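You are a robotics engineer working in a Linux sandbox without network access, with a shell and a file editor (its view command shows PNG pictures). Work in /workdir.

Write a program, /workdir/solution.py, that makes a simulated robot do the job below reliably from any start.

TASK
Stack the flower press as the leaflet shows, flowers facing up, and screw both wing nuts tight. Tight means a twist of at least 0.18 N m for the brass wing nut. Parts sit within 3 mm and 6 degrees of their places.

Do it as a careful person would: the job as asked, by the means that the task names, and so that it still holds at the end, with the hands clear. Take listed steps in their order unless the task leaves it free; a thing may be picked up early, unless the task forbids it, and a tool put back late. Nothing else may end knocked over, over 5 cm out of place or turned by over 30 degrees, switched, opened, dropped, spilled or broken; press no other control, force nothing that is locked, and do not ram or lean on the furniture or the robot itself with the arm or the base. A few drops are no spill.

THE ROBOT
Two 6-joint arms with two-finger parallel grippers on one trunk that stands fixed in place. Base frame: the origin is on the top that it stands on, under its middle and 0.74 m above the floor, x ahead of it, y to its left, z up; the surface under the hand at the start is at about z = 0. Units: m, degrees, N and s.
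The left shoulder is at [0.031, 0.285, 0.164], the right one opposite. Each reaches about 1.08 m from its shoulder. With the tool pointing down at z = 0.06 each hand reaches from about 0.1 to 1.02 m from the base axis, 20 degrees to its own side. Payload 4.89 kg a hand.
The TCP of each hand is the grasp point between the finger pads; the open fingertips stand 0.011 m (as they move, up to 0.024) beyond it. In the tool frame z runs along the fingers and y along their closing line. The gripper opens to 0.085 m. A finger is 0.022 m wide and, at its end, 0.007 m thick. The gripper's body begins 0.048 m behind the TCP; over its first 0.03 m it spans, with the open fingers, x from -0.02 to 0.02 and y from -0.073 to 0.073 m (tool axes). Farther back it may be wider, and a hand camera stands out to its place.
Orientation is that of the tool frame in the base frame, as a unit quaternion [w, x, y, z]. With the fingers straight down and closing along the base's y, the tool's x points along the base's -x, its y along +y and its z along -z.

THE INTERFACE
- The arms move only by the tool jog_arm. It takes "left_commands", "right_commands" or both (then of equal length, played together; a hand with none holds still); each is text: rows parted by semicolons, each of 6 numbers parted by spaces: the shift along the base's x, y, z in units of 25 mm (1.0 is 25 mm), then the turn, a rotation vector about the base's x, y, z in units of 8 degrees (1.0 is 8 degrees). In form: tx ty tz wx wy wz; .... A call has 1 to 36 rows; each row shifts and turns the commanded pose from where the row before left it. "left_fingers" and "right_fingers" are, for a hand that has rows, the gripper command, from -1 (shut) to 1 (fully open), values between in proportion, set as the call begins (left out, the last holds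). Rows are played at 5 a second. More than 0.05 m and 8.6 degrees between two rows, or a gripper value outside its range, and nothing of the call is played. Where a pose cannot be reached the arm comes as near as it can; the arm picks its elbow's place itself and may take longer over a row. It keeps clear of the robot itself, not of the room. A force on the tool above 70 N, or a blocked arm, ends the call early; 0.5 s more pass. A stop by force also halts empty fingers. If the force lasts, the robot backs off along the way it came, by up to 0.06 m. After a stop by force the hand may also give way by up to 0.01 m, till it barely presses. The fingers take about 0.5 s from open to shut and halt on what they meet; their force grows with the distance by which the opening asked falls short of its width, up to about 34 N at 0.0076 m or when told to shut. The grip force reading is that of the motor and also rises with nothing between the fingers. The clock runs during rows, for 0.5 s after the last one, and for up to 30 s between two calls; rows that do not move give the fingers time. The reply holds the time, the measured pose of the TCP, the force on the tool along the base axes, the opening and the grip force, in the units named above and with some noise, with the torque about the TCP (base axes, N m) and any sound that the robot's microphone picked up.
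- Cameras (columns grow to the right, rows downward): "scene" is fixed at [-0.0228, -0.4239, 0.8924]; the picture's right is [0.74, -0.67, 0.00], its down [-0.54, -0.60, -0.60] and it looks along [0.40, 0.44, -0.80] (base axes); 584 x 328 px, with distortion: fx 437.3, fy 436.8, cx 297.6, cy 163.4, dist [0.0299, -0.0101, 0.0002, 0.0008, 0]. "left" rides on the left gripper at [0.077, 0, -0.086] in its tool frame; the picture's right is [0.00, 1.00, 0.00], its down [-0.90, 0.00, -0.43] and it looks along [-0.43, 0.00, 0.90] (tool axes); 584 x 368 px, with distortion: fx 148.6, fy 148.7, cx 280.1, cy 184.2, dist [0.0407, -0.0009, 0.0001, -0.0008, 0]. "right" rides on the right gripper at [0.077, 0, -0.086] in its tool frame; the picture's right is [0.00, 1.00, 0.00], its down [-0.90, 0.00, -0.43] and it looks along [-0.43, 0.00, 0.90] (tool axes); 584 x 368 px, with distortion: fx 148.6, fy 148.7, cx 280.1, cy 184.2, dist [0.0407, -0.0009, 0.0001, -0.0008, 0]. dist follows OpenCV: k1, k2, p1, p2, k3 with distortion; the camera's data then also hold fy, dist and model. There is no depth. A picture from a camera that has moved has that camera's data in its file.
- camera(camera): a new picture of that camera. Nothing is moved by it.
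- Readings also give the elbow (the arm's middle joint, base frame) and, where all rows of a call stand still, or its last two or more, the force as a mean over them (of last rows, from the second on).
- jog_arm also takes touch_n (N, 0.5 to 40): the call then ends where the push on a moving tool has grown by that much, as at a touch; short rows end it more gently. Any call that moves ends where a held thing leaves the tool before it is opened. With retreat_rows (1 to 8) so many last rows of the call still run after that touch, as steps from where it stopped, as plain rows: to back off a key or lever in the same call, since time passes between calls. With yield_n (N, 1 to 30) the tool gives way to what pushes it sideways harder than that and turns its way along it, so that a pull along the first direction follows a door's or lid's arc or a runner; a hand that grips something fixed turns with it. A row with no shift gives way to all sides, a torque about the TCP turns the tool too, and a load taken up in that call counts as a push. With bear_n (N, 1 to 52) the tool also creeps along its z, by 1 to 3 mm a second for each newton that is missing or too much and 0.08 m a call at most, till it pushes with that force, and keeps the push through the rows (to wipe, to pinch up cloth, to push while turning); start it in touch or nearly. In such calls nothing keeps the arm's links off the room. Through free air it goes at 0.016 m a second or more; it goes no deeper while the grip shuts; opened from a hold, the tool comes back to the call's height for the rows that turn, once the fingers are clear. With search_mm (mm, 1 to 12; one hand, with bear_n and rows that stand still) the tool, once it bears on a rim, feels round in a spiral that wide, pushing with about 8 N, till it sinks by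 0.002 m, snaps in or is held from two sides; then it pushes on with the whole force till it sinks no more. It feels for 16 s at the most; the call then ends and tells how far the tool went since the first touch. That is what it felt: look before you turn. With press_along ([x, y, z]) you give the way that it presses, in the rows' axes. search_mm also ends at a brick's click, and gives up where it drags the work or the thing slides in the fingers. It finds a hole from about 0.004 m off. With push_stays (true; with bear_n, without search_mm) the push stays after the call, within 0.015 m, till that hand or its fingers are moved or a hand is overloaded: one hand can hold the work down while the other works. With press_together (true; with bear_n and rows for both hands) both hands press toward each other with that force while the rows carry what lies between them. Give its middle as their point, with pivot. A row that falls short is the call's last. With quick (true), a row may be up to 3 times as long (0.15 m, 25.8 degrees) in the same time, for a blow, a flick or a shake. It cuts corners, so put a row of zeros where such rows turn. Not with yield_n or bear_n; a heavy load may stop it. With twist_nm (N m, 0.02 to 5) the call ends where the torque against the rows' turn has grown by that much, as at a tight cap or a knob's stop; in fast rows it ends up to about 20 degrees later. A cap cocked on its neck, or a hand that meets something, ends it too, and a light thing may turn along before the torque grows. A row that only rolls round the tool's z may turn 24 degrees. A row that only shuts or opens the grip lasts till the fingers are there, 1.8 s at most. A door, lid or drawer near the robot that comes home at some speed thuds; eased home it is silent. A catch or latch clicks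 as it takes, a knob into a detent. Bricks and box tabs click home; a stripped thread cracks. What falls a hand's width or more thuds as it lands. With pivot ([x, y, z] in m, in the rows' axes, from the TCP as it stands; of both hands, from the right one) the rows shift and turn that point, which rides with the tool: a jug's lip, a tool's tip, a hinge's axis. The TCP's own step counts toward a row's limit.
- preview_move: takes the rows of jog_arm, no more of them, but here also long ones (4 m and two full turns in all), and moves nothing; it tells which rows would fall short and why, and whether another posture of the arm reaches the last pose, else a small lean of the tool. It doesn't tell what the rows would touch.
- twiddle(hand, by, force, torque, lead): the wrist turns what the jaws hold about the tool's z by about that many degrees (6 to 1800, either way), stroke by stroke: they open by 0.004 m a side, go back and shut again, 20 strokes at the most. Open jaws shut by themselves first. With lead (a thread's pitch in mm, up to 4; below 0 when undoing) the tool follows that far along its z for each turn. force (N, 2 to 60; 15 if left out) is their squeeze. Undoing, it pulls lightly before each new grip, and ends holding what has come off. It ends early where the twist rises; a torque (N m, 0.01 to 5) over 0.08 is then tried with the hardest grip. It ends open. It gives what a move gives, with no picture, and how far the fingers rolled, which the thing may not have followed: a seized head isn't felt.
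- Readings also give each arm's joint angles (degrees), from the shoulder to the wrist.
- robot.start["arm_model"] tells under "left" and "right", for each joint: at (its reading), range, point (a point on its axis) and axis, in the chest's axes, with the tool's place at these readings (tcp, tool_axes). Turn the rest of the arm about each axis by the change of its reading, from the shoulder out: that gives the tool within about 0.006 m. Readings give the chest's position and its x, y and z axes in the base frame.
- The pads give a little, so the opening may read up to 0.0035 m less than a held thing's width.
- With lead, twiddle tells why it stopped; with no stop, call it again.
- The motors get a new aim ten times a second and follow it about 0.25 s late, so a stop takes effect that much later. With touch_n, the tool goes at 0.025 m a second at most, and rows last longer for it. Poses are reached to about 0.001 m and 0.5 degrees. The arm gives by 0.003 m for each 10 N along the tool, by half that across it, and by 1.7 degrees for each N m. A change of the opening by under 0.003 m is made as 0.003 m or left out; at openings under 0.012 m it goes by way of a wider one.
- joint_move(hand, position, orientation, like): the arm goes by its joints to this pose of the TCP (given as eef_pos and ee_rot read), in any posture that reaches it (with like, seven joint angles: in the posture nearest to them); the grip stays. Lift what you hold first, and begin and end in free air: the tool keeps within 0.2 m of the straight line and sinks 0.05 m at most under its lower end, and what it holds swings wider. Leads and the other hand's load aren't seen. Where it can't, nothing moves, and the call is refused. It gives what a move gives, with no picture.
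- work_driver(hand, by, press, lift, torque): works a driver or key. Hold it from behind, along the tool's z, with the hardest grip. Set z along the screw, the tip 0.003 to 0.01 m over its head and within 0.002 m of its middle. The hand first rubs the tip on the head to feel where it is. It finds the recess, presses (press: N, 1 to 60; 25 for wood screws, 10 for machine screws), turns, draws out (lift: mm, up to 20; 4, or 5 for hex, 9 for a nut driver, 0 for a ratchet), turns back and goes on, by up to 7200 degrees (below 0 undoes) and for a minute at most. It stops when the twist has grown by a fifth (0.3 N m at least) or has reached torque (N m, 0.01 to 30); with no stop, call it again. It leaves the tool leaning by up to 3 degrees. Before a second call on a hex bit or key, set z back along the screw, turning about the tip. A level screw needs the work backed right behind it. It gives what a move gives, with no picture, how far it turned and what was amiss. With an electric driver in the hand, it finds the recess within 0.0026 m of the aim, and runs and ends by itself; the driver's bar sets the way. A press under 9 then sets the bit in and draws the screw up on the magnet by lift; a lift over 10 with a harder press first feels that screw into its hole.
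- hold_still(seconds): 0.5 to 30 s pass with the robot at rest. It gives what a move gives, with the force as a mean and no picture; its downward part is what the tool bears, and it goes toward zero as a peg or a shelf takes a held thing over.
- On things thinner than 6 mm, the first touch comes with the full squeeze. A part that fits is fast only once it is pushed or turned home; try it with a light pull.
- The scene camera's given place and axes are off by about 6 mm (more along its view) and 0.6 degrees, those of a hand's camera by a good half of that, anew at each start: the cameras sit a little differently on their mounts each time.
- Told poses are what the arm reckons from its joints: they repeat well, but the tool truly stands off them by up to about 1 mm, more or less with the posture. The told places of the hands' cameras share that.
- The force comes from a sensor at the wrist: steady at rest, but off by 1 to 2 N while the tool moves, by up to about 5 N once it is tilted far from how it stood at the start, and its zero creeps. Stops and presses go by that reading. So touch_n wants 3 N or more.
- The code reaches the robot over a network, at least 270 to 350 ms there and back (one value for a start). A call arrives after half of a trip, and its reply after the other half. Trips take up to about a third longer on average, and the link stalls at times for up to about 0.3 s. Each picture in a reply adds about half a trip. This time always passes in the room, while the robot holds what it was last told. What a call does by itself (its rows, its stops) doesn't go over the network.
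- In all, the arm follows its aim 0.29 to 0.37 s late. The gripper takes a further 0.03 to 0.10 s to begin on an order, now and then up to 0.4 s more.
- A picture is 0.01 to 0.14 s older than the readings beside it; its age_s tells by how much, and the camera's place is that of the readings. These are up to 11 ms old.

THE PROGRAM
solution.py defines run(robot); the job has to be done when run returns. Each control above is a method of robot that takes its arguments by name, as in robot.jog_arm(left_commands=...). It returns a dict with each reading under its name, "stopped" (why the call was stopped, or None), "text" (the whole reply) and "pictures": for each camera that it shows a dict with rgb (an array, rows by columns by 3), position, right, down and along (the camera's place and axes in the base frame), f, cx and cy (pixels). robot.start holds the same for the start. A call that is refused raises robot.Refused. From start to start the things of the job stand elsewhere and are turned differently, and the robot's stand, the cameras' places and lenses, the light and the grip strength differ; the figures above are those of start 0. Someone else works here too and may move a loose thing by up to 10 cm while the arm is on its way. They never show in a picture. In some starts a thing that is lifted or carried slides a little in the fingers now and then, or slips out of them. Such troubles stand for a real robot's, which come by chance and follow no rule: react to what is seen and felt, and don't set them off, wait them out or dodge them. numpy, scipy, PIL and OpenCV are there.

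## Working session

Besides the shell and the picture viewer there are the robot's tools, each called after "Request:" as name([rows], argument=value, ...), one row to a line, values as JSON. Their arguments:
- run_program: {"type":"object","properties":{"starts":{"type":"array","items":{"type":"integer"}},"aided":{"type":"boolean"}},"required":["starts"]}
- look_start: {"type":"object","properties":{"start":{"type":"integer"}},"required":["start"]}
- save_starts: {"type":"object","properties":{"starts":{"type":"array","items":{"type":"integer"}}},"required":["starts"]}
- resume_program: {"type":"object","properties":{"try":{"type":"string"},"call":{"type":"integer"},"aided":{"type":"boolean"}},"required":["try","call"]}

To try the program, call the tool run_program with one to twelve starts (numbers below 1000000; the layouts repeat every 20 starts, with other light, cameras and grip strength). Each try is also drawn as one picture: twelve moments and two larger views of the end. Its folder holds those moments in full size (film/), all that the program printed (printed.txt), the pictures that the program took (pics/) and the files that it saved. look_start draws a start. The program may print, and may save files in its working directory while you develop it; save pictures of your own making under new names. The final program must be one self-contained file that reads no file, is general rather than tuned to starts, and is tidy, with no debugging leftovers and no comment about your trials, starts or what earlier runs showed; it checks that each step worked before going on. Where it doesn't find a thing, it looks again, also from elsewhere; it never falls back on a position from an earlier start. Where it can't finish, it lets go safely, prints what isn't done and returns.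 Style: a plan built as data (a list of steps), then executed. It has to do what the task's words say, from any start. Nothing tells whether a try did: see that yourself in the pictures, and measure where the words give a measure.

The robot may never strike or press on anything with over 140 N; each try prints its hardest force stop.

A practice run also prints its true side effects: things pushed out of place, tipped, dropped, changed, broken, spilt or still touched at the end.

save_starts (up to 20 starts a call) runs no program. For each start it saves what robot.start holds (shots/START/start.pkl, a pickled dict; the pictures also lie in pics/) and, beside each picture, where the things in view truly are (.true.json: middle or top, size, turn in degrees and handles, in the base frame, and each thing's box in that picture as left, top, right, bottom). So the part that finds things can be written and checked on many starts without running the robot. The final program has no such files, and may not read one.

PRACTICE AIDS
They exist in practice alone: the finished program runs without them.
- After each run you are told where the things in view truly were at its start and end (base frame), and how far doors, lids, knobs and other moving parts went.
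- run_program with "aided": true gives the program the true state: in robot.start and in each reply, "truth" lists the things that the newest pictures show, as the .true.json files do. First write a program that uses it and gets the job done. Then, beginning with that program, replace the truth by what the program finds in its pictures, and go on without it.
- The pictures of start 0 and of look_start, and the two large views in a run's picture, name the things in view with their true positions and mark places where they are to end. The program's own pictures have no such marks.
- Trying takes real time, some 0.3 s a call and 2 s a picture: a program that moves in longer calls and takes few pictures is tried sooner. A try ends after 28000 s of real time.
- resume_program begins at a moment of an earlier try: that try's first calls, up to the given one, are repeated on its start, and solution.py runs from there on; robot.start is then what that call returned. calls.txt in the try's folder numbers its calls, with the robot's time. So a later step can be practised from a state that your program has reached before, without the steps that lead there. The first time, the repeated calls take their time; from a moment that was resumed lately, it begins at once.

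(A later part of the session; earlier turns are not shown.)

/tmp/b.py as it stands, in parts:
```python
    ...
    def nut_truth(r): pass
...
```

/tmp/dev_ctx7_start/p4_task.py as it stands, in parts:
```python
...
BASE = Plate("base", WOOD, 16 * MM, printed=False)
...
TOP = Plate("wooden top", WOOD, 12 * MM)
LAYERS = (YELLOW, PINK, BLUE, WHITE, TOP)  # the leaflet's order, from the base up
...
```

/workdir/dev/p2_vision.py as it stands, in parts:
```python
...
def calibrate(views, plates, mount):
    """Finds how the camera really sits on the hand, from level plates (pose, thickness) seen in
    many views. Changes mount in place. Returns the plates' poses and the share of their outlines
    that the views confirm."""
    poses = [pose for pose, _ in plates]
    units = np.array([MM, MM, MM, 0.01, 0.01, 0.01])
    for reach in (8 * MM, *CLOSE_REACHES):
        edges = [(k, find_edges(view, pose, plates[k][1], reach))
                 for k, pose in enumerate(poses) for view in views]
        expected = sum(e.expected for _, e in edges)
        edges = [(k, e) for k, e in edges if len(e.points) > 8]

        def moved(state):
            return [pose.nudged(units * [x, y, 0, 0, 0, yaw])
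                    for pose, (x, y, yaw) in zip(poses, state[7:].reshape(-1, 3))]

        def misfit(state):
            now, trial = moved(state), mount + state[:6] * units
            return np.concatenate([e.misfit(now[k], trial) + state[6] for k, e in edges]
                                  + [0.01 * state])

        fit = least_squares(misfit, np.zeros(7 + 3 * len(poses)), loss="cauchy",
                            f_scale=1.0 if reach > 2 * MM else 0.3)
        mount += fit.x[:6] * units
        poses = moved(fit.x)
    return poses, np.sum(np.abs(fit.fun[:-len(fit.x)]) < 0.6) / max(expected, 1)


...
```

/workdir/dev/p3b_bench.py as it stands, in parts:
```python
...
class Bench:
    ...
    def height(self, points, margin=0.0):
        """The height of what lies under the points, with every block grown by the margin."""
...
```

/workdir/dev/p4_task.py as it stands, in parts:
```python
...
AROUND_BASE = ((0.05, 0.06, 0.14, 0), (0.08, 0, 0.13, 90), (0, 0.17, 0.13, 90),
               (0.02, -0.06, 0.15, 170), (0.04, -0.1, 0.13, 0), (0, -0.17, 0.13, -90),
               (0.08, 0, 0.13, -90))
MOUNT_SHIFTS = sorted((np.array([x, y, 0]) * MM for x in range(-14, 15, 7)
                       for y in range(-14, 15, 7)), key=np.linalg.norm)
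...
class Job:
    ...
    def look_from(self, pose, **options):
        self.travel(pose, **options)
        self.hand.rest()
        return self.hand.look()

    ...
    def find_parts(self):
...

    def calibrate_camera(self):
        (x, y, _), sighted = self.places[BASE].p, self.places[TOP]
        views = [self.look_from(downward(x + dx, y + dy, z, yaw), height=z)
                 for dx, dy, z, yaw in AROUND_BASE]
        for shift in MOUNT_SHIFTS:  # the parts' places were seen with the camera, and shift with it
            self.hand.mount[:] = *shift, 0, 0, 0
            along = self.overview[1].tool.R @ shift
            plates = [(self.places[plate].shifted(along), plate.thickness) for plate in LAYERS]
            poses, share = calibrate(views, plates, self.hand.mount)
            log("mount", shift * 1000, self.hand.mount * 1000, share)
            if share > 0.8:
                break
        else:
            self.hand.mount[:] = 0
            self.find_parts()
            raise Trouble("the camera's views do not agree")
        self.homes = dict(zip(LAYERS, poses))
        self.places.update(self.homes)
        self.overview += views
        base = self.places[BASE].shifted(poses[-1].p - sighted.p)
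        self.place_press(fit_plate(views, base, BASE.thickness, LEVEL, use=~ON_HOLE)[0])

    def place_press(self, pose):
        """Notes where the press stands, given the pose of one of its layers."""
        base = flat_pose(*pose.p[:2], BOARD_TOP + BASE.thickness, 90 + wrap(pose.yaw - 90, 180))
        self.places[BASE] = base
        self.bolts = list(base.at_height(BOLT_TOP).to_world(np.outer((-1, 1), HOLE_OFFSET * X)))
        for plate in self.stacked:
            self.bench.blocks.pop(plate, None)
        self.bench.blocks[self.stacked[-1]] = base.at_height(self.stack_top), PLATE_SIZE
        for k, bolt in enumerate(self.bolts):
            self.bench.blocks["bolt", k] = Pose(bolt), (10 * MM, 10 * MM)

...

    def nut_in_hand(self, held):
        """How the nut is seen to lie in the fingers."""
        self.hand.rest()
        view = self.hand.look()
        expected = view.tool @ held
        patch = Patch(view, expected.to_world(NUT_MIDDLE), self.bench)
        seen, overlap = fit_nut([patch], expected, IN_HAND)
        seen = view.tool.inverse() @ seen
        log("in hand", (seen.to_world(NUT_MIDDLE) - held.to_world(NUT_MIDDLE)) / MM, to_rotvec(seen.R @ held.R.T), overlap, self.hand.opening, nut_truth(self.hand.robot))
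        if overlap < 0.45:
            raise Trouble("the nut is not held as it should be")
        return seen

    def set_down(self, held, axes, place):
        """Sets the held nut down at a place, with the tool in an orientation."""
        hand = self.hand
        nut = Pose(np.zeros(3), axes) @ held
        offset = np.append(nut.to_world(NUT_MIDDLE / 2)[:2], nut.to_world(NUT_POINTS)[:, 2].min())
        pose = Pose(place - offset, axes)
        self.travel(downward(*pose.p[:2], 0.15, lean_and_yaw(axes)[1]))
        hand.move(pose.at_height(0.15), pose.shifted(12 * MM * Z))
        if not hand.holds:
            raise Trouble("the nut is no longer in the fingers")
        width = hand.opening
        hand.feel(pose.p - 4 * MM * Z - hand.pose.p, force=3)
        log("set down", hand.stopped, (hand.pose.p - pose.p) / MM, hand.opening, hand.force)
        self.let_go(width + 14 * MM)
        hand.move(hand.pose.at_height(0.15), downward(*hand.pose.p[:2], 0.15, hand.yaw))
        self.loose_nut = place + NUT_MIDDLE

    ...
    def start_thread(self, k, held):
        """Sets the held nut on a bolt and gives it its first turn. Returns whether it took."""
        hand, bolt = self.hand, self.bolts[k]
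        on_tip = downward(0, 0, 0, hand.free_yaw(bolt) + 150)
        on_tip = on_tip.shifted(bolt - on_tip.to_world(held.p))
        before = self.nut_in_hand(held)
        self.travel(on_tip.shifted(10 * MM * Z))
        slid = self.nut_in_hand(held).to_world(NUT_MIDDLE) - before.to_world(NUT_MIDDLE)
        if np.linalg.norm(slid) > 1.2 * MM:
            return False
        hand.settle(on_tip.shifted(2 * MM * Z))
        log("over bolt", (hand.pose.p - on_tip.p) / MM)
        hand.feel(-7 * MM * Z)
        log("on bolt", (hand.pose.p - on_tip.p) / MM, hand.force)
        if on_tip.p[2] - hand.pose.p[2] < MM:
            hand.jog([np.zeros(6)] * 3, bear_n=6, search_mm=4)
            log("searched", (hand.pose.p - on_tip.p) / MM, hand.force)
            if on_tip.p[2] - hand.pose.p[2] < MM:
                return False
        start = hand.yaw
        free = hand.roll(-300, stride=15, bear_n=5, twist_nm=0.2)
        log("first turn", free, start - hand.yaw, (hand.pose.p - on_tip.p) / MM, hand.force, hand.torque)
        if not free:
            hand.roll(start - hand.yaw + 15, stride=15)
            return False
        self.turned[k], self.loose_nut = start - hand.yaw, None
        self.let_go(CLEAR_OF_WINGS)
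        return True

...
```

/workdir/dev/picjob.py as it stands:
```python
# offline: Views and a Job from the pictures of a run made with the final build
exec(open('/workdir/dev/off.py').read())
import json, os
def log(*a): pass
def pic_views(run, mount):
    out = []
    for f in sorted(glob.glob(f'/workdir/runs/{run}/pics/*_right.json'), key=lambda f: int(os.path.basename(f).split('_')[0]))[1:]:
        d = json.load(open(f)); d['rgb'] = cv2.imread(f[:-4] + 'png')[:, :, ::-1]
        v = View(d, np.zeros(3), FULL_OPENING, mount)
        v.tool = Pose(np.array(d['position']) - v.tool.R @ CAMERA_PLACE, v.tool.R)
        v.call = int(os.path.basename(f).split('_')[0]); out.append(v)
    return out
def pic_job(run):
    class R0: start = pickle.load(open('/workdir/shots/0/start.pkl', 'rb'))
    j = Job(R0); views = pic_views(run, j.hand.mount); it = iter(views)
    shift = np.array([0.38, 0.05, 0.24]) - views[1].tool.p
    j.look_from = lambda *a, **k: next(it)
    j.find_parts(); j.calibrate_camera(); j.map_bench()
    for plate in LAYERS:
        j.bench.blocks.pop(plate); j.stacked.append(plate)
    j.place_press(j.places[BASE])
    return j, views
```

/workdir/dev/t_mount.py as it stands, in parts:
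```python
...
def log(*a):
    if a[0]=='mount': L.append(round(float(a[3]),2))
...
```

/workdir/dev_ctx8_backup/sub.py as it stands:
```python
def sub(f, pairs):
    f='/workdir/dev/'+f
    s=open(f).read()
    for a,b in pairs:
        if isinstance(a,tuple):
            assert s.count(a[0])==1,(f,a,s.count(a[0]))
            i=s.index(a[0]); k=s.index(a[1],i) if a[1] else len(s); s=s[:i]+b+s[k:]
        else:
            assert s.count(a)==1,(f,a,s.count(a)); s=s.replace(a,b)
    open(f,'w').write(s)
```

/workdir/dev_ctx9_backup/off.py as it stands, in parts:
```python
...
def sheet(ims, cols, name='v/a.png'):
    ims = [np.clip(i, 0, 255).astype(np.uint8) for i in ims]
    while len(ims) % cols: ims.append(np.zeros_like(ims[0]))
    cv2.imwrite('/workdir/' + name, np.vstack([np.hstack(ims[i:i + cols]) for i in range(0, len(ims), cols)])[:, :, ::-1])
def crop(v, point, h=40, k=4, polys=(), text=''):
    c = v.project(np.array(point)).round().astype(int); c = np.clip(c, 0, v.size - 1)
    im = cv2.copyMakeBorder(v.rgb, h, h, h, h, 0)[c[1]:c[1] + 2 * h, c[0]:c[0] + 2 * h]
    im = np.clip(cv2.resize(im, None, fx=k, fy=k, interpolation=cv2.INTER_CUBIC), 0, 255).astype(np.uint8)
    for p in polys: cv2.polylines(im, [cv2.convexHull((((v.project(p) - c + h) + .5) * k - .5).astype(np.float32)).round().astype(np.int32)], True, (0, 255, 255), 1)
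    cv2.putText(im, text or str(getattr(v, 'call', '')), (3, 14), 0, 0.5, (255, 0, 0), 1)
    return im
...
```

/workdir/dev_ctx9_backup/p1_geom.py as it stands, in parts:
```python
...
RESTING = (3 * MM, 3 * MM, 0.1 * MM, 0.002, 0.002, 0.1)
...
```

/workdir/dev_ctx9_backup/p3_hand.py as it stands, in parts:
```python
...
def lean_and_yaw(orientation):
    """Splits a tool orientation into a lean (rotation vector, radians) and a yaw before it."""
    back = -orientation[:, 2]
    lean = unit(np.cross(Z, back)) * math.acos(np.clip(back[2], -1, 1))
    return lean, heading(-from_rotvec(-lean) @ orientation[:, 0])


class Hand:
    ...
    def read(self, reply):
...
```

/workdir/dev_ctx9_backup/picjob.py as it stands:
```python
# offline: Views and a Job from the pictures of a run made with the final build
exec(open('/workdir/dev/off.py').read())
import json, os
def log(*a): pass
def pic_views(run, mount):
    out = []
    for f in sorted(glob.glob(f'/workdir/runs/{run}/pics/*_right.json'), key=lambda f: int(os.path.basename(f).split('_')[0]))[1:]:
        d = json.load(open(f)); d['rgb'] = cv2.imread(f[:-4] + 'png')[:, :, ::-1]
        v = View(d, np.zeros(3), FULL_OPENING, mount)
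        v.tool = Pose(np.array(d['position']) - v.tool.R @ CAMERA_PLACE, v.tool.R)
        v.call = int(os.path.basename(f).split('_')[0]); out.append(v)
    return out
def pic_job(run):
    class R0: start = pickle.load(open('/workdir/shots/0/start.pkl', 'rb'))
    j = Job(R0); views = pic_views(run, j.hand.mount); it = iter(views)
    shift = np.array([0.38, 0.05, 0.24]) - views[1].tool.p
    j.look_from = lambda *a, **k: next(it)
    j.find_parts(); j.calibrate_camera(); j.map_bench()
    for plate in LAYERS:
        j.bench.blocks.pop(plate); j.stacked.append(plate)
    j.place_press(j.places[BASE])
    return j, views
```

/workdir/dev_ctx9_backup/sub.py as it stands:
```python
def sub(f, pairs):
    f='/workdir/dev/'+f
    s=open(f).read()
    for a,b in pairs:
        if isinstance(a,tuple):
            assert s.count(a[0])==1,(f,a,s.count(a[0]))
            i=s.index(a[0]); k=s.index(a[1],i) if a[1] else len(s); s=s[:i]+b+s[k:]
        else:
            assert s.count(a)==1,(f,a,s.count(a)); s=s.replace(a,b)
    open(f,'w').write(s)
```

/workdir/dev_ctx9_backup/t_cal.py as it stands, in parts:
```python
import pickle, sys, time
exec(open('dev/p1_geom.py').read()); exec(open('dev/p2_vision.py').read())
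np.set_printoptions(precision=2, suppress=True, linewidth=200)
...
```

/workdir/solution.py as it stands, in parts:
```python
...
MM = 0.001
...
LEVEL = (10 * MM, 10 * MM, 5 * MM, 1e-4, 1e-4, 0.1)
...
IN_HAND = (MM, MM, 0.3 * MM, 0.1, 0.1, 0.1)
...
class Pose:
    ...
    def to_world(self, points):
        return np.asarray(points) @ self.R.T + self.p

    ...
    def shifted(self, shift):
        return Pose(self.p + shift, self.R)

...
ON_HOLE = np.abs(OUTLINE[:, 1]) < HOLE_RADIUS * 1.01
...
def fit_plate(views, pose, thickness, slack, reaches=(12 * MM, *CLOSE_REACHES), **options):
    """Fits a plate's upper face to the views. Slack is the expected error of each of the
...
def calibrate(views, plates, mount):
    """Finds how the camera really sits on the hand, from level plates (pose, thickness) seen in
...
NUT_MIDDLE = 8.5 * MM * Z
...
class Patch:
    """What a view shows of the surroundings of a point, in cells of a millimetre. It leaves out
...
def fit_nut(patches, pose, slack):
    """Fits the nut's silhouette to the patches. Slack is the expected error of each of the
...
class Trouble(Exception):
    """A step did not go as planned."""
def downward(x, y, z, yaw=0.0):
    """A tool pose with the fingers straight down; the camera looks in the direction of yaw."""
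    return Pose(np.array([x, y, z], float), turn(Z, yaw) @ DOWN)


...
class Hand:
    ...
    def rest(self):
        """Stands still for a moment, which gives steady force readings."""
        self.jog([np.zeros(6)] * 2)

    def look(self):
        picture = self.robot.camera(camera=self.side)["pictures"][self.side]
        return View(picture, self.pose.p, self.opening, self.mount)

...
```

```bash
cd /workdir; cat > /tmp/a.py <<'E'
exec(open('/workdir/dev/picjob.py').read())
run=sys.argv[1]
j, V = pic_job(run)
ims=[]
for v in V:
    if int(sys.argv[2])<v.call<int(sys.argv[3]):
        c=v.tool.p.copy(); c[2]=j.bench.height(c[None])[0]+0.008
        if v.tool.p[2]>0.2: continue
        print(v.call,v.tool.p*1000,round(lean_and_yaw(v.tool.R)[1]),round(180-v.tool.tilt))
        ims.append(crop(v,c,50,2))
sheet(ims,8)
E
python3 /tmp/a.py 025_start213 530 790
```

```text
562 [272.03 144.85 128.28] 70 0
565 [272.18 144.52 128.66] 0 0
568 [271.91 144.47 128.32] -70 0
571 [213.27 114.37 110.55] 70 0
574 [211.83 113.62 110.12] 0 0
577 [211.56 114.57 110.12] -70 0
589 [217.35 107.31 110.64] 70 0
592 [217.64 105.87 110.26] 0 0
595 [217.17 106.88 109.94] -70 0
607 [218.73  70.03 110.62] 0 0
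610 [218.72  70.48 109.95] 69 0
613 [218.26  70.55 110.24] -70 0
625 [219.3   43.16 110.6 ] 0 0
628 [218.29  43.59 109.92] 70 0
631 [218.16  42.84 109.45] -70 0
642 [218.41  55.26 110.95] 0 0
645 [218.37  56.57 108.88] 70 0
649 [218.03  56.34 110.13] -70 0
654 [202.87  45.33  64.17] 13 17
668 [217.79  54.64 110.55] 70 0
671 [218.17  53.85 110.17] 0 0
674 [217.91  53.61 109.8 ] -70 0
677 [214.84  47.15  62.4 ] 3 0
697 [380.57 -66.35 109.5 ] 70 0
700 [379.95 -66.45 110.43] 0 0
703 [378.88 -65.68 110.07] -70 0
706 [366.89 -64.75  61.86] -27 4
722 [369.72 -67.04 109.74] 70 0
725 [370.82 -67.29 110.21] 0 0
728 [370.6  -67.39 110.15] -70 0
731 [352.33 -63.24  59.86] -35 0
748 [380.99 -66.14 109.88] 70 0
751 [379.91 -66.08 110.21] 0 0
754 [379.98 -66.36 110.16] -70 0
758 [359.73 -64.25  61.52] -6 24
776 [265.68 108.88 129.86] 70 0
779 [264.64 108.61 129.69] 0 0
782 [264.97 108.32 129.33] -70 0
785 [267.28 239.05 114.49] 89 0
788 [262.88  82.56 115.29] -90 0
```

View /workdir/v/a.png

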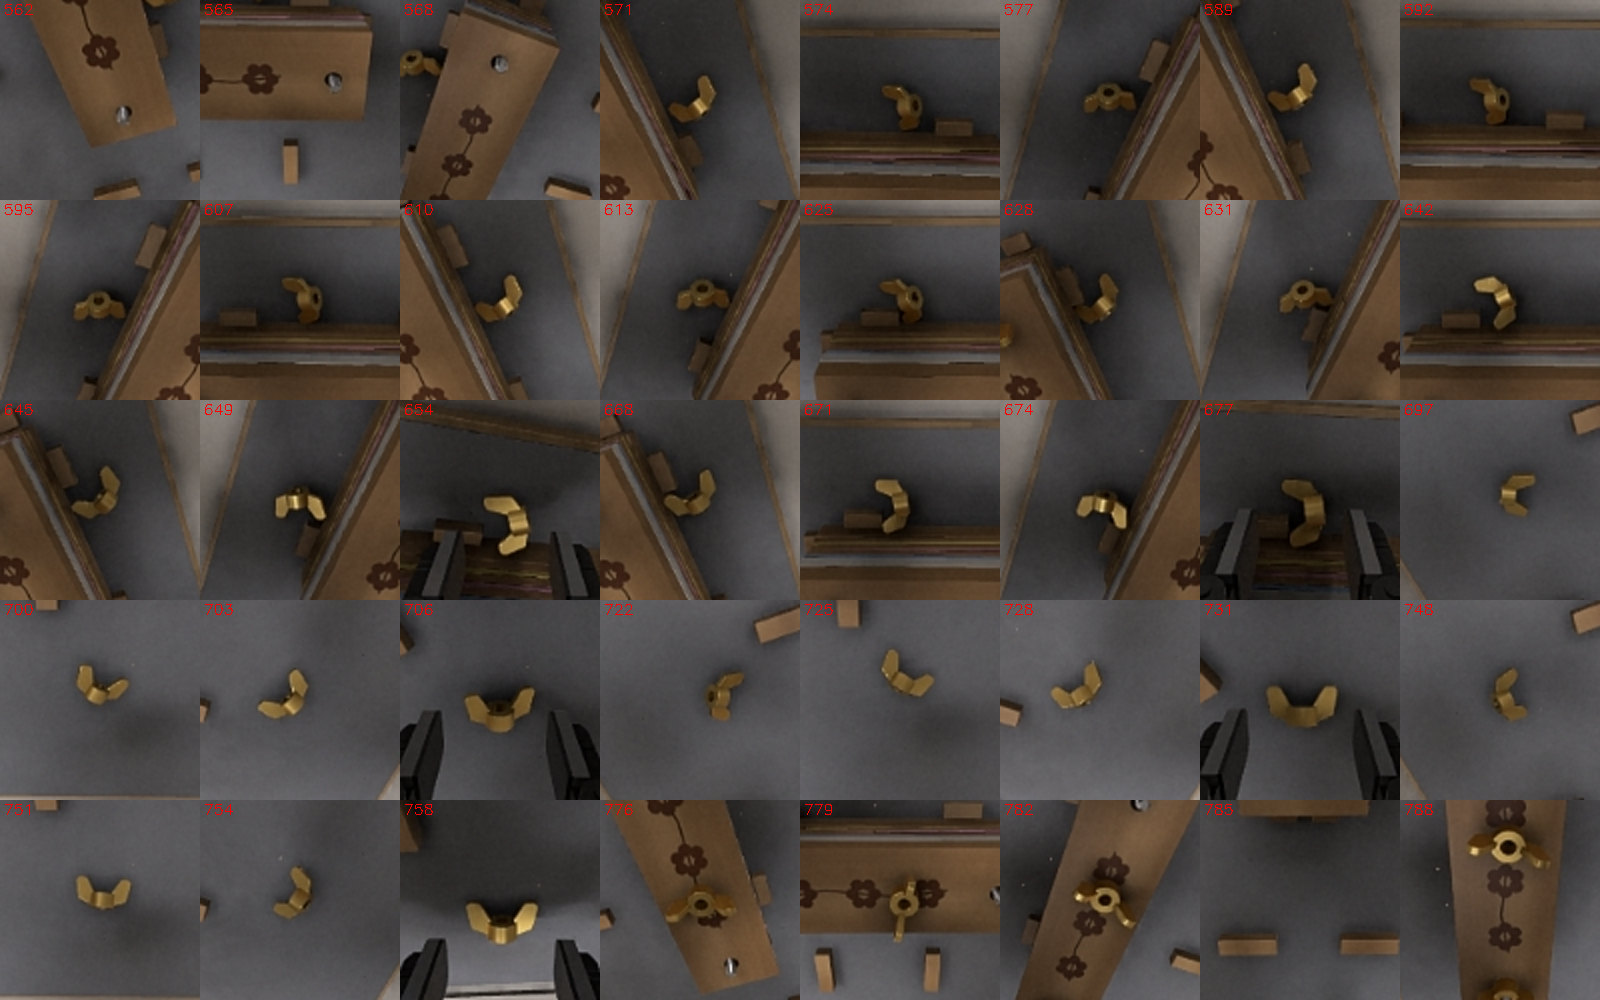

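```bash
cd /workdir; cat > /tmp/e.py <<'E'
exec(open('/workdir/dev/sub.py').read())
sub('p4_task.py', [
(('    def nut_in_hand(self, held):', '    def set_down'), '''    def has_slid(self, held):
        """Whether the held nut is seen to have slid along the pads."""
        self.hand.rest()
        view = self.hand.look()
        expected = view.tool @ held
        patch = Patch(view, expected.to_world(NUT_MIDDLE), self.bench)
        seen, overlap = fit_nut([patch], expected, IN_HAND)
        if overlap < 0.45:
            raise Trouble("the nut is not held as it should be")
        slid = (seen.to_world(NUT_MIDDLE) - expected.to_world(NUT_MIDDLE)) @ view.tool.R
        log("in hand", slid / MM, overlap, self.hand.opening, nut_truth(self.hand.robot))
        return abs(slid[0]) > 2.2 * MM

'''),
('''        before = self.nut_in_hand(held)
''',''),
('''        slid = self.nut_in_hand(held).to_world(NUT_MIDDLE) - before.to_world(NUT_MIDDLE)
        if np.linalg.norm(slid) > 1.2 * MM:
''','''        if self.has_slid(held):
'''),
(('    def calibrate_camera(self):', '    def place_press'), '''    def calibrate_camera(self):
        """The camera may sit too far off for one fit to find it, so the fit starts from several
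        shifts. The parts' places were seen with that camera, and shift along with it."""
        x, y, _ = self.places[BASE].p
        views = [self.look_from(downward(x + dx, y + dy, z, yaw), height=z)
                 for dx, dy, z, yaw in AROUND_BASE]
        for shift in MOUNT_SHIFTS:
            self.hand.mount[:] = *shift, 0, 0, 0
            along = self.overview[1].tool.R @ shift
            plates = [(self.places[plate].shifted(along), plate.thickness) for plate in LAYERS]
            poses, share = calibrate(views, plates, self.hand.mount)
            log("mount", shift * 1000, self.hand.mount * 1000, share)
            if share > 0.8:
                break
        else:
            self.hand.mount[:] = 0
            self.find_parts()
            raise Trouble("the camera's views do not agree")
        self.homes = dict(zip(LAYERS, poses))
        base = self.places[BASE].shifted(self.homes[TOP].p - self.places[TOP].p)
        self.places.update(self.homes)
        self.overview += views
        self.place_press(fit_plate(views, base, BASE.thickness, LEVEL, use=~ON_HOLE)[0])

'''),
])
E
python3 /tmp/e.py; python3 dev/final.py; cp solution.py dev/solution_026.py; python3 dev/t_mount.py 0 0 025_start219 025_start212
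```

```text
unused def run
1917 lines
219 mount [-7.03  3.34  8.5 ] [265.19  19.6   79.  ] 12s [0.6, 0.9]
212 mount [-0.98  1.67 -0.2 ] [314.71 -29.68  79.  ] 6s [0.98]
```

```bash
cd /workdir; cat > /tmp/e.py <<'E'
exec(open('/workdir/dev/sub.py').read())
sub('p2_vision.py', [
('''many views. Changes mount in place. Returns the plates' poses and the share of their outlines
    that the views confirm."""''',
 '''many views. Changes mount in place. Returns the plates' poses and the median share of an
    outline that the views confirm."""'''),
('''        expected = sum(e.expected for _, e in edges)
''',''),
('''    return poses, np.sum(np.abs(fit.fun[:-len(fit.x)]) < 0.6) / max(expected, 1)
''','''    return poses, np.median([fit_plate(views, pose, thickness, RESTING, (MM,))[1]
                             for pose, (_, thickness) in zip(poses, plates)])
'''),
])
E
python3 /tmp/e.py; (timeout 500 python3 dev/t_mount.py 0 0 $(cd runs; ls -d 024_* 025_*) > /tmp/m1.txt 2>&1 &  timeout 500 python3 dev/t_mount.py 13 2 024_start200 024_start202 024_start207 025_start217 025_start222 > /tmp/m2.txt 2>&1; wait); cat /tmp/m1.txt /tmp/m2.txt
```

```text
200 mount [ 2.98 -2.44 -3.56] [263.81 -30.28  79.  ] 11s [1.0]
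201 mount [-1.56 -0.32 -2.72] [264.6   16.33  79.  ] 12s [0.98]
202 mount [0.54 1.22 4.49] [314.41 -82.28  79.  ] 10s [0.93]
203 mount [-3.79  4.26 -2.39] [265.57  19.03  79.  ] 10s [1.0]
204 mount [ 0.56 -1.45  1.5 ] [265.73  17.38  79.  ] 11s [0.98]
205 mount [ 3.04 -0.88 -2.75] [266.8   17.06  79.  ] 7s [0.99]
206 mount [-1.35 -0.42 -0.44] [266.32  18.37  79.  ] 8s [0.99]
207 mount [-0.63 -2.09  3.69] [265.57  18.47  79.  ] 13s [0.97]
208 mount [-3.12  0.04  6.48] [265.11  16.8   79.  ] 11s [0.99]
209 mount [-1.49 -4.43  1.68] [264.02  17.08  79.  ] 8s [1.0]
210 mount [ 0.84 -3.91 -5.19] [316.71 -82.37  79.  ] 9s [0.99]
211 mount [-1.01 -3.31  6.09] [266.92  18.01  79.  ] 9s [1.0]
212 mount [-0.98  1.67 -0.2 ] [314.71 -29.68  79.  ] 8s [0.99]
213 mount [1.17 2.47 4.96] [265.27  16.71  79.  ] 11s [0.98]
214 mount [-0.27 -0.57 -5.41] [264.   16.6  79. ] 14s [0.99]
215 mount [-0.5   1.84 -2.66] [314.07  19.01  79.  ] 10s [0.98]
216 mount [ 1.28 -0.1  -2.45] [264.9   16.37  79.  ] 8s [0.99]
217 mount [-0.62  1.44 11.04] [314.65 -33.51  79.  ] 8s [0.97]
218 mount [ 1.81  1.59 -5.46] [263.66  18.15  79.  ] 11s [0.98]
219 mount [-7.03  3.34  8.5 ] [265.19  19.6   79.  ] 26s [0.65, 0.98]
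220 mount [-1.55 -0.54 -1.74] [266.81 -31.07  79.  ] 9s [0.99]
221 mount [0.58 0.05 1.09] [264.4   16.24  79.  ] 6s [1.0]
222 mount [-0.83  0.06 -1.74] [313.6  -82.36  79.  ] 11s [0.99]
223 mount [-3.81  1.78 -2.75] [265.65  19.33  79.  ] 8s [0.99]
200 mount [ 2.98 -2.44 -3.56] [263.81 -30.28  79.  ] 11s [1.0]
     error [  2.95 -12.29  -3.04] -> bolts off 0.01 27s [0.64, 0.64, 0.99]
     error [  3.42   0.69 -12.52] -> bolts off 0.00 12s [1.0]
202 mount [0.54 1.22 4.49] [314.41 -82.28  79.  ] 10s [0.93]
     error [ 6.75 11.07  0.96] -> bolts off 0.01 48s [0.6, 0.54, 0.57, 0.57, 0.64, 0.54, 0.52, 0.61, 0.93]
     error [-6.94 -7.87 -7.67] -> bolts off 0.06 16s [0.64, 0.91]
207 mount [-0.63 -2.09  3.69] [265.57  18.47  79.  ] 11s [0.97]
     error [10.06  0.41 -8.22] -> bolts off 0.01 63s [0.66, 0.59, 0.62, 0.55, 0.97]
     error [-8.95 -8.94  2.99] -> bolts off 0.02 50s [0.68, 0.64, 0.62, 0.65, 0.61, 0.98]
217 mount [-0.62  1.44 11.04] [314.65 -33.51  79.  ] 9s [0.97]
     error [  2.12 -10.32   7.61] -> bolts off 0.02 21s [0.53, 0.61, 0.97]
     error [ 1.53 12.78  1.79] -> bolts off 0.02 14s [0.66, 0.62, 0.66, 0.98]
222 mount [-0.83  0.06 -1.74] [313.6  -82.36  79.  ] 7s [0.99]
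     error [-5.59 11.63  1.61] -> bolts off 0.01 27s [0.71, 0.64, 0.59, 0.65, 0.63, 0.68, 0.99]
     error [-4.45 12.14 -1.37] -> bolts off 0.01 30s [0.63, 0.65, 0.6, 0.65, 0.65, 0.68, 0.99]
```

```bash
cd /workdir; python3 dev/final.py; cp solution.py dev/solution_026.py
```

```text
unused def run
1917 lines
```

Request:
run_program(starts=[219,224,225,226,227,228,229,230,231,232,233,234])

```text
start 219: the program ran to its end; ended at 1045 s after 573 calls; force stops 0; side effects: none; picture: runs/026_start219/film.png
truly, at the start (base frame, m): yellow blotter pad middle [0.22, -0.14, 0.025], turned -90.0 degrees; pink blotter pad middle [0.305, 0.32, 0.025], turned -90.0 degrees; blue blotter pad middle [0.305, -0.14, 0.025], turned -90.0 degrees; white cover pad middle [0.22, 0.32, 0.025], turned -90.0 degrees; flower press top middle [0.37, 0.09, 0.027], turned -90.0 degrees; brass wing nut middle [0.438, 0.248, 0.019], turned -82.0 degrees; brass wing nut middle [0.461, 0.144, 0.019], turned 36.0 degrees; flower press leaflet middle [0.602, 0.12, 0.133], turned -90.0 degrees; grey project board middle [0.32, 0.09, 0.011], turned -90.0 degrees
truly, at the end (base frame, m): yellow blotter pad middle [0.266, 0.09, 0.031], turned -90.0 degrees; pink blotter pad middle [0.266, 0.09, 0.039], turned -91.0 degrees; blue blotter pad middle [0.266, 0.089, 0.047], turned -90.0 degrees; white cover pad middle [0.266, 0.089, 0.055], turned -91.0 degrees; flower press top middle [0.266, 0.089, 0.065], turned -91.0 degrees; brass wing nut middle [0.264, 0.018, 0.08], turned 165.0 degrees; brass wing nut middle [0.266, 0.162, 0.08], turned -8.0 degrees; flower press base middle [0.265, 0.09, 0.045], turned -91.0 degrees; grey project board middle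 [0.32, 0.09, 0.011], turned -90.0 degrees; flower press leaflet middle [0.602, 0.12, 0.133], turned -90.0 degrees
nut 1: 0.35 N m after 6.2 turns
nut 2: 0.31 N m after 6.2 turns
nut 2: 0.34 N m after 6.2 turns
nut 1: 0.34 N m after 6.2 turns
Done.

start 224: the program ran to its end; ended at 997 s after 552 calls; force stops 0; side effects: none; picture: runs/026_start224/film.png
truly, at the start (base frame, m): yellow blotter pad middle [0.22, -0.14, 0.025], turned -90.0 degrees; pink blotter pad middle [0.305, 0.32, 0.025], turned -90.0 degrees; blue blotter pad middle [0.305, -0.14, 0.025], turned -90.0 degrees; white cover pad middle [0.22, 0.32, 0.025], turned -90.0 degrees; flower press top middle [0.37, 0.09, 0.027], turned -90.0 degrees; brass wing nut middle [0.378, 0.311, 0.019], turned 64.0 degrees; brass wing nut middle [0.439, -0.046, 0.019], turned -86.0 degrees; flower press leaflet middle [0.593, 0.145, 0.133], turned -93.0 degrees; grey project board middle [0.32, 0.09, 0.011], turned -90.0 degrees; flower press base middle [0.265, 0.09, 0.045], turned -90.0 degrees
truly, at the end (base frame, m): yellow blotter pad middle [0.266, 0.09, 0.031], turned -91.0 degrees; pink blotter pad middle [0.265, 0.092, 0.039], turned -91.0 degrees; blue blotter pad middle [0.265, 0.091, 0.047], turned -91.0 degrees; white cover pad middle [0.266, 0.09, 0.055], turned -90.0 degrees; flower press top middle [0.266, 0.091, 0.065], turned -91.0 degrees; brass wing nut middle [0.264, 0.019, 0.08], turned -7.0 degrees; brass wing nut middle [0.266, 0.163, 0.08], turned 175.0 degrees; flower press base middle [0.265, 0.091, 0.045], turned -91.0 degrees; grey project board middle [0.32, 0.09, 0.011], turned -90.0 degrees; flower press leaflet middle [0.593, 0.145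, 0.133], turned -93.0 degrees
nut 1: 0.34 N m after 6.2 turns
nut 2: 0.34 N m after 6.2 turns
nut 2: 0.37 N m after 6.3 turns
nut 1: 0.32 N m after 6.3 turns
Done.

start 225: the program ran to its end; ended at 1263 s after 687 calls; force stops 0; side effects: none; picture: runs/026_start225/film.png
truly, at the start (base frame, m): yellow blotter pad middle [0.22, -0.14, 0.025], turned -90.0 degrees; pink blotter pad middle [0.305, 0.32, 0.025], turned -90.0 degrees; blue blotter pad middle [0.305, -0.14, 0.025], turned -90.0 degrees; white cover pad middle [0.22, 0.32, 0.025], turned -90.0 degrees; flower press top middle [0.37, 0.09, 0.027], turned -90.0 degrees; brass wing nut middle [0.442, 0.279, 0.019], turned 165.0 degrees; brass wing nut middle [0.457, 0.162, 0.019], turned 39.0 degrees; flower press leaflet middle [0.603, 0.094, 0.133], turned -90.0 degrees; grey project board middle [0.32, 0.09, 0.011], turned -90.0 degrees; flower press base middle [0.265, 0.09, 0.045], turned -90.0 degrees
truly, at the end (base frame, m): yellow blotter pad middle [0.265, 0.091, 0.031], turned -91.0 degrees; pink blotter pad middle [0.265, 0.09, 0.039], turned -91.0 degrees; blue blotter pad middle [0.266, 0.092, 0.047], turned -91.0 degrees; white cover pad middle [0.265, 0.092, 0.055], turned -91.0 degrees; flower press top middle [0.266, 0.091, 0.065], turned -91.0 degrees; brass wing nut middle [0.266, 0.163, 0.08], turned 178.0 degrees; brass wing nut middle [0.264, 0.019, 0.08], turned -20.0 degrees; flower press base middle [0.265, 0.091, 0.045], turned -91.0 degrees; grey project board middle [0.32, 0.09, 0.011], turned -90.0 degrees; flower press leaflet middle [0.603, 0.094, 0.133], turned -90.0 degrees
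stack the yellow pad: the part slipped out of the fingers
stack the wooden top: the part slipped out of the fingers
nut 1: 0.30 N m after 6.1 turns
screw the second wing nut tight: the part slipped out of the fingers
nut 2: 0.29 N m after 6.2 turns
nut 2: 0.32 N m after 6.3 turns
nut 1: 0.33 N m after 6.2 turns
Done.

start 226: the program ran to its end; ended at 1353 s after 709 calls; force stops 0; side effects: none; picture: runs/026_start226/film.png
truly, at the start (base frame, m): yellow blotter pad middle [0.22, -0.14, 0.025], turned -90.0 degrees; pink blotter pad middle [0.305, 0.32, 0.025], turned -90.0 degrees; blue blotter pad middle [0.305, -0.14, 0.025], turned -90.0 degrees; white cover pad middle [0.22, 0.32, 0.025], turned -90.0 degrees; flower press top middle [0.37, 0.09, 0.027], turned -90.0 degrees; brass wing nut middle [0.411, -0.047, 0.019], turned -76.0 degrees; brass wing nut middle [0.481, -0.094, 0.009], turned 15.0 degrees; flower press leaflet middle [0.601, 0.09, 0.133], turned -90.0 degrees; grey project board middle [0.32, 0.09, 0.011], turned -90.0 degrees; flower press base middle [0.265, 0.09, 0.045], turned -90.0 degrees
truly, at the end (base frame, m): yellow blotter pad middle [0.266, 0.091, 0.031], turned 90.0 degrees; pink blotter pad middle [0.266, 0.09, 0.039], turned -91.0 degrees; blue blotter pad middle [0.266, 0.091, 0.047], turned -91.0 degrees; white cover pad middle [0.266, 0.09, 0.055], turned -91.0 degrees; flower press top middle [0.266, 0.09, 0.065], turned -91.0 degrees; brass wing nut middle [0.265, 0.019, 0.08], turned -15.0 degrees; brass wing nut middle [0.266, 0.163, 0.08], turned 176.0 degrees; flower press base middle [0.265, 0.091, 0.045], turned -91.0 degrees; grey project board middle [0.32, 0.09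, 0.011], turned -90.0 degrees; flower press leaflet middle [0.601, 0.09, 0.133], turned -90.0 degrees
stack the yellow pad: the part slipped out of the fingers
screw the first wing nut tight: the part slipped out of the fingers
nut 1: 0.31 N m after 6.1 turns
screw the second wing nut tight: the part slipped out of the fingers
nut 2: 0.28 N m after 6.1 turns
nut 2: 0.31 N m after 6.2 turns
nut 1: 0.31 N m after 6.2 turns
Done.

start 227: the program ran to its end; ended at 1081 s after 582 calls; force stops 0; side effects: none; picture: runs/026_start227/film.png
truly, at the start (base frame, m): yellow blotter pad middle [0.22, -0.14, 0.025], turned -90.0 degrees; pink blotter pad middle [0.305, 0.32, 0.025], turned -90.0 degrees; blue blotter pad middle [0.305, -0.14, 0.025], turned -90.0 degrees; white cover pad middle [0.22, 0.32, 0.025], turned -90.0 degrees; flower press top middle [0.37, 0.09, 0.027], turned -90.0 degrees; brass wing nut middle [0.43, 0.082, 0.019], turned -38.0 degrees; brass wing nut middle [0.369, -0.107, 0.019], turned 43.0 degrees; flower press leaflet middle [0.594, 0.104, 0.133], turned -92.0 degrees; grey project board middle [0.32, 0.09, 0.011], turned -90.0 degrees; flower press base middle [0.265, 0.09, 0.045], turned -90.0 degrees
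truly, at the end (base frame, m): yellow blotter pad middle [0.265, 0.091, 0.031], turned -91.0 degrees; pink blotter pad middle [0.265, 0.091, 0.039], turned -91.0 degrees; blue blotter pad middle [0.264, 0.091, 0.047], turned -91.0 degrees; white cover pad middle [0.265, 0.091, 0.055], turned -91.0 degrees; flower press top middle [0.265, 0.091, 0.065], turned -91.0 degrees; brass wing nut middle [0.266, 0.162, 0.08], turned 178.0 degrees; brass wing nut middle [0.264, 0.018, 0.08], turned 168.0 degrees; flower press base middle [0.265, 0.09, 0.045], turned -91.0 degrees; grey project board middle [0.32, 0.09, 0.011], turned -90.0 degrees; flower press leaflet middle [0.594, 0.104, 0.133], turned -92.0 degrees
stack the pink pad: the part slipped out of the fingers
nut 1: 0.28 N m after 6.1 turns
nut 2: 0.35 N m after 6.2 turns
nut 2: 0.34 N m after 6.3 turns
nut 1: 0.32 N m after 6.2 turns
Done.

start 228: the program ran to its end; ended at 1076 s after 562 calls; force stops 0; side effects: none; picture: runs/026_start228/film.png
truly, at the start (base frame, m): yellow blotter pad middle [0.22, -0.14, 0.025], turned -90.0 degrees; pink blotter pad middle [0.305, 0.32, 0.025], turned -90.0 degrees; blue blotter pad middle [0.305, -0.14, 0.025], turned -90.0 degrees; white cover pad middle [0.22, 0.32, 0.025], turned -90.0 degrees; flower press top middle [0.37, 0.09, 0.027], turned -90.0 degrees; brass wing nut middle [0.481, 0.254, 0.012], turned 139.0 degrees; brass wing nut middle [0.369, -0.046, 0.019], turned -115.0 degrees; flower press leaflet middle [0.601, 0.09, 0.133], turned -90.0 degrees; grey project board middle [0.32, 0.09, 0.011], turned -90.0 degrees; flower press base middle [0.265, 0.09, 0.045], turned -90.0 degrees
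truly, at the end (base frame, m): yellow blotter pad middle [0.266, 0.091, 0.031], turned -90.0 degrees; pink blotter pad middle [0.265, 0.09, 0.039], turned -91.0 degrees; blue blotter pad middle [0.265, 0.09, 0.047], turned -91.0 degrees; white cover pad middle [0.265, 0.09, 0.055], turned -90.0 degrees; flower press top middle [0.265, 0.09, 0.065], turned -91.0 degrees; brass wing nut middle [0.266, 0.162, 0.08], turned -4.0 degrees; brass wing nut middle [0.264, 0.018, 0.08], turned 165.0 degrees; flower press base middle [0.265, 0.09, 0.045], turned -91.0 degrees; grey project board middle [0.32, 0.09, 0.011], turned -90.0 degrees; flower press leaflet middle [0.601, 0.09, 0.133], turned -90.0 degrees
nut 1: 0.31 N m after 6.1 turns
nut 2: 0.31 N m after 6.2 turns
nut 2: 0.36 N m after 6.2 turns
nut 1: 0.33 N m after 6.2 turns
Done.

start 229: the program ran to its end; ended at 1140 s after 612 calls; force stops 0; side effects: none; picture: runs/026_start229/film.png
truly, at the start (base frame, m): yellow blotter pad middle [0.22, -0.14, 0.025], turned -90.0 degrees; pink blotter pad middle [0.305, 0.32, 0.025], turned -90.0 degrees; blue blotter pad middle [0.305, -0.14, 0.025], turned -90.0 degrees; white cover pad middle [0.22, 0.32, 0.025], turned -90.0 degrees; flower press top middle [0.37, 0.09, 0.027], turned -90.0 degrees; brass wing nut middle [0.463, 0.27, 0.019], turned -114.0 degrees; brass wing nut middle [0.436, 0.019, 0.019], turned -59.0 degrees; flower press leaflet middle [0.602, 0.113, 0.133], turned -90.0 degrees; grey project board middle [0.32, 0.09, 0.011], turned -90.0 degrees; flower press base middle [0.265, 0.09, 0.045], turned -90.0 degrees
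truly, at the end (base frame, m): yellow blotter pad middle [0.265, 0.091, 0.031], turned -90.0 degrees; pink blotter pad middle [0.264, 0.091, 0.039], turned -91.0 degrees; blue blotter pad middle [0.265, 0.091, 0.047], turned -91.0 degrees; white cover pad middle [0.265, 0.091, 0.055], turned -91.0 degrees; flower press top middle [0.265, 0.091, 0.065], turned -90.0 degrees; brass wing nut middle [0.264, 0.018, 0.08], turned -15.0 degrees; brass wing nut middle [0.266, 0.162, 0.08], turned -163.0 degrees; flower press base middle [0.265, 0.09, 0.045], turned -91.0 degrees; grey project board middle [0.32, 0.09, 0.011], turned -90.0 degrees; flower press leaflet middle [0.602, 0.113, 0.133], turned -90.0 degrees
nut 1: 0.29 N m after 6.1 turns
screw the second wing nut tight: the part slipped out of the fingers
nut 2: 0.40 N m after 6.2 turns
nut 2: 0.37 N m after 6.2 turns
nut 1: 0.34 N m after 6.2 turns
Done.

start 230: the program ran to its end; ended at 1137 s after 580 calls; force stops 0; side effects: none; picture: runs/026_start230/film.png
truly, at the start (base frame, m): yellow blotter pad middle [0.27, -0.24, 0.025], turned -90.0 degrees; pink blotter pad middle [0.355, 0.22, 0.025], turned -90.0 degrees; blue blotter pad middle [0.355, -0.24, 0.025], turned -90.0 degrees; white cover pad middle [0.27, 0.22, 0.025], turned -90.0 degrees; flower press top middle [0.42, -0.01, 0.027], turned -90.0 degrees; brass wing nut middle [0.488, 0.048, 0.019], turned 22.0 degrees; brass wing nut middle [0.504, -0.192, 0.019], turned 11.0 degrees; flower press leaflet middle [0.651, -0.01, 0.133], turned -90.0 degrees; grey project board middle [0.37, -0.01, 0.011], turned -90.0 degrees; flower press base middle [0.315, -0.01, 0.045], turned -90.0 degrees
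truly, at the end (base frame, m): yellow blotter pad middle [0.314, -0.011, 0.031], turned -90.0 degrees; pink blotter pad middle [0.314, -0.011, 0.039], turned -91.0 degrees; blue blotter pad middle [0.315, -0.011, 0.047], turned -91.0 degrees; white cover pad middle [0.315, -0.011, 0.055], turned -90.0 degrees; flower press top middle [0.315, -0.011, 0.065], turned -91.0 degrees; brass wing nut middle [0.316, 0.062, 0.08], turned -15.0 degrees; brass wing nut middle [0.314, -0.082, 0.08], turned -25.0 degrees; flower press base middle [0.315, -0.01, 0.045], turned -91.0 degrees; grey project board middle [0.37, -0.01, 0.011], turned -90.0 degrees; flower press leaflet middle [0.651, -0.01, 0.133], turned -90.0 degrees
stack the yellow pad: the part slipped out of the fingers
nut 1: 0.30 N m after 6.1 turns
nut 2: 0.36 N m after 6.1 turns
nut 2: 0.33 N m after 6.2 turns
nut 1: 0.30 N m after 6.2 turns
Done.

start 231: the program ran to its end; ended at 1120 s after 615 calls; force stops 0; side effects: none; picture: runs/026_start231/film.png
truly, at the start (base frame, m): yellow blotter pad middle [0.22, -0.14, 0.025], turned -90.0 degrees; pink blotter pad middle [0.305, 0.32, 0.025], turned -90.0 degrees; blue blotter pad middle [0.305, -0.14, 0.025], turned -90.0 degrees; white cover pad middle [0.22, 0.32, 0.025], turned -90.0 degrees; flower press top middle [0.37, 0.09, 0.027], turned -90.0 degrees; brass wing nut middle [0.456, 0.006, 0.019], turned -92.0 degrees; brass wing nut middle [0.451, -0.07, 0.019], turned -141.0 degrees; flower press leaflet middle [0.601, 0.09, 0.133], turned -90.0 degrees; grey project board middle [0.32, 0.09, 0.011], turned -90.0 degrees; flower press base middle [0.265, 0.09, 0.045], turned -90.0 degrees
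truly, at the end (base frame, m): yellow blotter pad middle [0.266, 0.09, 0.031], turned -90.0 degrees; pink blotter pad middle [0.266, 0.09, 0.039], turned -90.0 degrees; blue blotter pad middle [0.266, 0.09, 0.047], turned -91.0 degrees; white cover pad middle [0.265, 0.089, 0.055], turned -90.0 degrees; flower press top middle [0.265, 0.09, 0.065], turned -91.0 degrees; brass wing nut middle [0.264, 0.018, 0.08], turned -5.0 degrees; brass wing nut middle [0.266, 0.162, 0.08], turned -3.0 degrees; flower press base middle [0.265, 0.09, 0.045], turned -91.0 degrees; grey project board middle [0.32, 0.09, 0.011], turned -90.0 degrees; flower press leaflet middle [0.601, 0.09, 0.133], turned -90.0 degrees
stack the white pad: the part slipped out of the fingers
nut 1: 0.29 N m after 6.1 turns
screw the second wing nut tight: the part slipped out of the fingers
nut 2: 0.29 N m after 6.1 turns
nut 2: 0.32 N m after 6.2 turns
nut 1: 0.29 N m after 6.2 turns
Done.

start 232: the program ran to its end; ended at 1033 s after 568 calls; force stops 0; side effects: none; picture: runs/026_start232/film.png
truly, at the start (base frame, m): yellow blotter pad middle [0.27, -0.19, 0.025], turned -90.0 degrees; pink blotter pad middle [0.355, 0.27, 0.025], turned -90.0 degrees; blue blotter pad middle [0.355, -0.19, 0.025], turned -90.0 degrees; white cover pad middle [0.27, 0.27, 0.025], turned -90.0 degrees; flower press top middle [0.42, 0.04, 0.027], turned -90.0 degrees; brass wing nut middle [0.486, 0.22, 0.019], turned -112.0 degrees; brass wing nut middle [0.429, 0.195, 0.019], turned -31.0 degrees; flower press leaflet middle [0.648, 0.051, 0.133], turned -90.0 degrees; grey project board middle [0.37, 0.04, 0.011], turned -90.0 degrees; flower press base middle [0.315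, 0.04, 0.045], turned -90.0 degrees
truly, at the end (base frame, m): yellow blotter pad middle [0.314, 0.04, 0.031], turned -91.0 degrees; pink blotter pad middle [0.315, 0.04, 0.039], turned -90.0 degrees; blue blotter pad middle [0.315, 0.04, 0.047], turned -90.0 degrees; white cover pad middle [0.315, 0.04, 0.055], turned -90.0 degrees; flower press top middle [0.315, 0.041, 0.065], turned -90.0 degrees; brass wing nut middle [0.314, -0.032, 0.08], turned -40.0 degrees; brass wing nut middle [0.316, 0.112, 0.08], turned 169.0 degrees; flower press base middle [0.315, 0.04, 0.045], turned -91.0 degrees; grey project board middle [0.37, 0.04, 0.011], turned -90.0 degrees; flower press leaflet middle [0.648, 0.051, 0.133], turned -90.0 degrees
nut 1: 0.33 N m after 6.1 turns
nut 2: 0.29 N m after 6.1 turns
nut 2: 0.35 N m after 6.2 turns
nut 1: 0.30 N m after 6.2 turns
Done.

start 233: the program ran to its end; ended at 1246 s after 631 calls; force stops 0; side effects: none; picture: runs/026_start233/film.png
truly, at the start (base frame, m): yellow blotter pad middle [0.22, -0.14, 0.025], turned -90.0 degrees; pink blotter pad middle [0.305, 0.32, 0.025], turned -90.0 degrees; blue blotter pad middle [0.305, -0.14, 0.025], turned -90.0 degrees; white cover pad middle [0.22, 0.32, 0.025], turned -90.0 degrees; flower press top middle [0.37, 0.09, 0.027], turned -90.0 degrees; brass wing nut middle [0.406, 0.298, 0.019], turned 54.0 degrees; brass wing nut middle [0.431, -0.117, 0.019], turned 124.0 degrees; flower press leaflet middle [0.6, 0.046, 0.133], turned -91.0 degrees; grey project board middle [0.32, 0.09, 0.011], turned -90.0 degrees
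truly, at the end (base frame, m): yellow blotter pad middle [0.264, 0.091, 0.031], turned -91.0 degrees; pink blotter pad middle [0.264, 0.091, 0.039], turned -91.0 degrees; blue blotter pad middle [0.264, 0.091, 0.047], turned -91.0 degrees; white cover pad middle [0.265, 0.091, 0.055], turned -91.0 degrees; flower press top middle [0.264, 0.091, 0.065], turned -91.0 degrees; brass wing nut middle [0.264, 0.018, 0.08], turned 159.0 degrees; brass wing nut middle [0.266, 0.162, 0.08], turned 165.0 degrees; flower press base middle [0.265, 0.09, 0.045], turned -91.0 degrees; grey project board middle [0.32, 0.09, 0.011], turned -90.0 degrees; flower press leaflet middle [0.6, 0.046, 0.133], turned -91.0 degrees
stack the white pad: the part slipped out of the fingers
screw the first wing nut tight: the part slipped out of the fingers
nut 1: 0.34 N m after 6.2 turns
nut 2: 0.31 N m after 6.2 turns
nut 2: 0.32 N m after 6.2 turns
nut 1: 0.35 N m after 6.2 turns
Done.

start 234: the program ran to its end; ended at 1406 s after 754 calls; force stops 0; side effects: none; picture: runs/026_start234/film.png
truly, at the start (base frame, m): yellow blotter pad middle [0.22, -0.14, 0.025], turned -90.0 degrees; pink blotter pad middle [0.305, 0.32, 0.025], turned -90.0 degrees; blue blotter pad middle [0.305, -0.14, 0.025], turned -90.0 degrees; white cover pad middle [0.22, 0.32, 0.025], turned -90.0 degrees; flower press top middle [0.37, 0.09, 0.027], turned -90.0 degrees; brass wing nut middle [0.436, 0.249, 0.019], turned -89.0 degrees; brass wing nut middle [0.427, -0.113, 0.019], turned 25.0 degrees; flower press leaflet middle [0.59, 0.096, 0.133], turned -89.0 degrees; grey project board middle [0.32, 0.09, 0.011], turned -90.0 degrees; flower press base middle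 [0.265, 0.09, 0.045], turned -90.0 degrees
truly, at the end (base frame, m): yellow blotter pad middle [0.266, 0.089, 0.031], turned -91.0 degrees; pink blotter pad middle [0.266, 0.089, 0.039], turned -91.0 degrees; blue blotter pad middle [0.266, 0.091, 0.047], turned -91.0 degrees; white cover pad middle [0.267, 0.09, 0.055], turned -91.0 degrees; flower press top middle [0.267, 0.09, 0.065], turned -91.0 degrees; brass wing nut middle [0.267, 0.162, 0.08], turned 174.0 degrees; brass wing nut middle [0.265, 0.018, 0.08], turned -17.0 degrees; flower press base middle [0.266, 0.09, 0.045], turned -91.0 degrees; grey project board middle [0.321, 0.09, 0.011], turned -90.0 degrees; flower press leaflet middle [0.59, 0.096, 0.133], turned -89.0 degrees
stack the yellow pad: the part slipped out of the fingers
stack the yellow pad: the part slipped out of the fingers
let go safely: the part slipped out of the fingers
stack the pink pad: the part slipped out of the fingers
stack the wooden top: the part slipped out of the fingers
nut 1: 0.28 N m after 6.1 turns
nut 2: 0.29 N m after 6.1 turns
nut 2: 0.39 N m after 6.2 turns
nut 1: 0.29 N m after 6.2 turns
Done.
```

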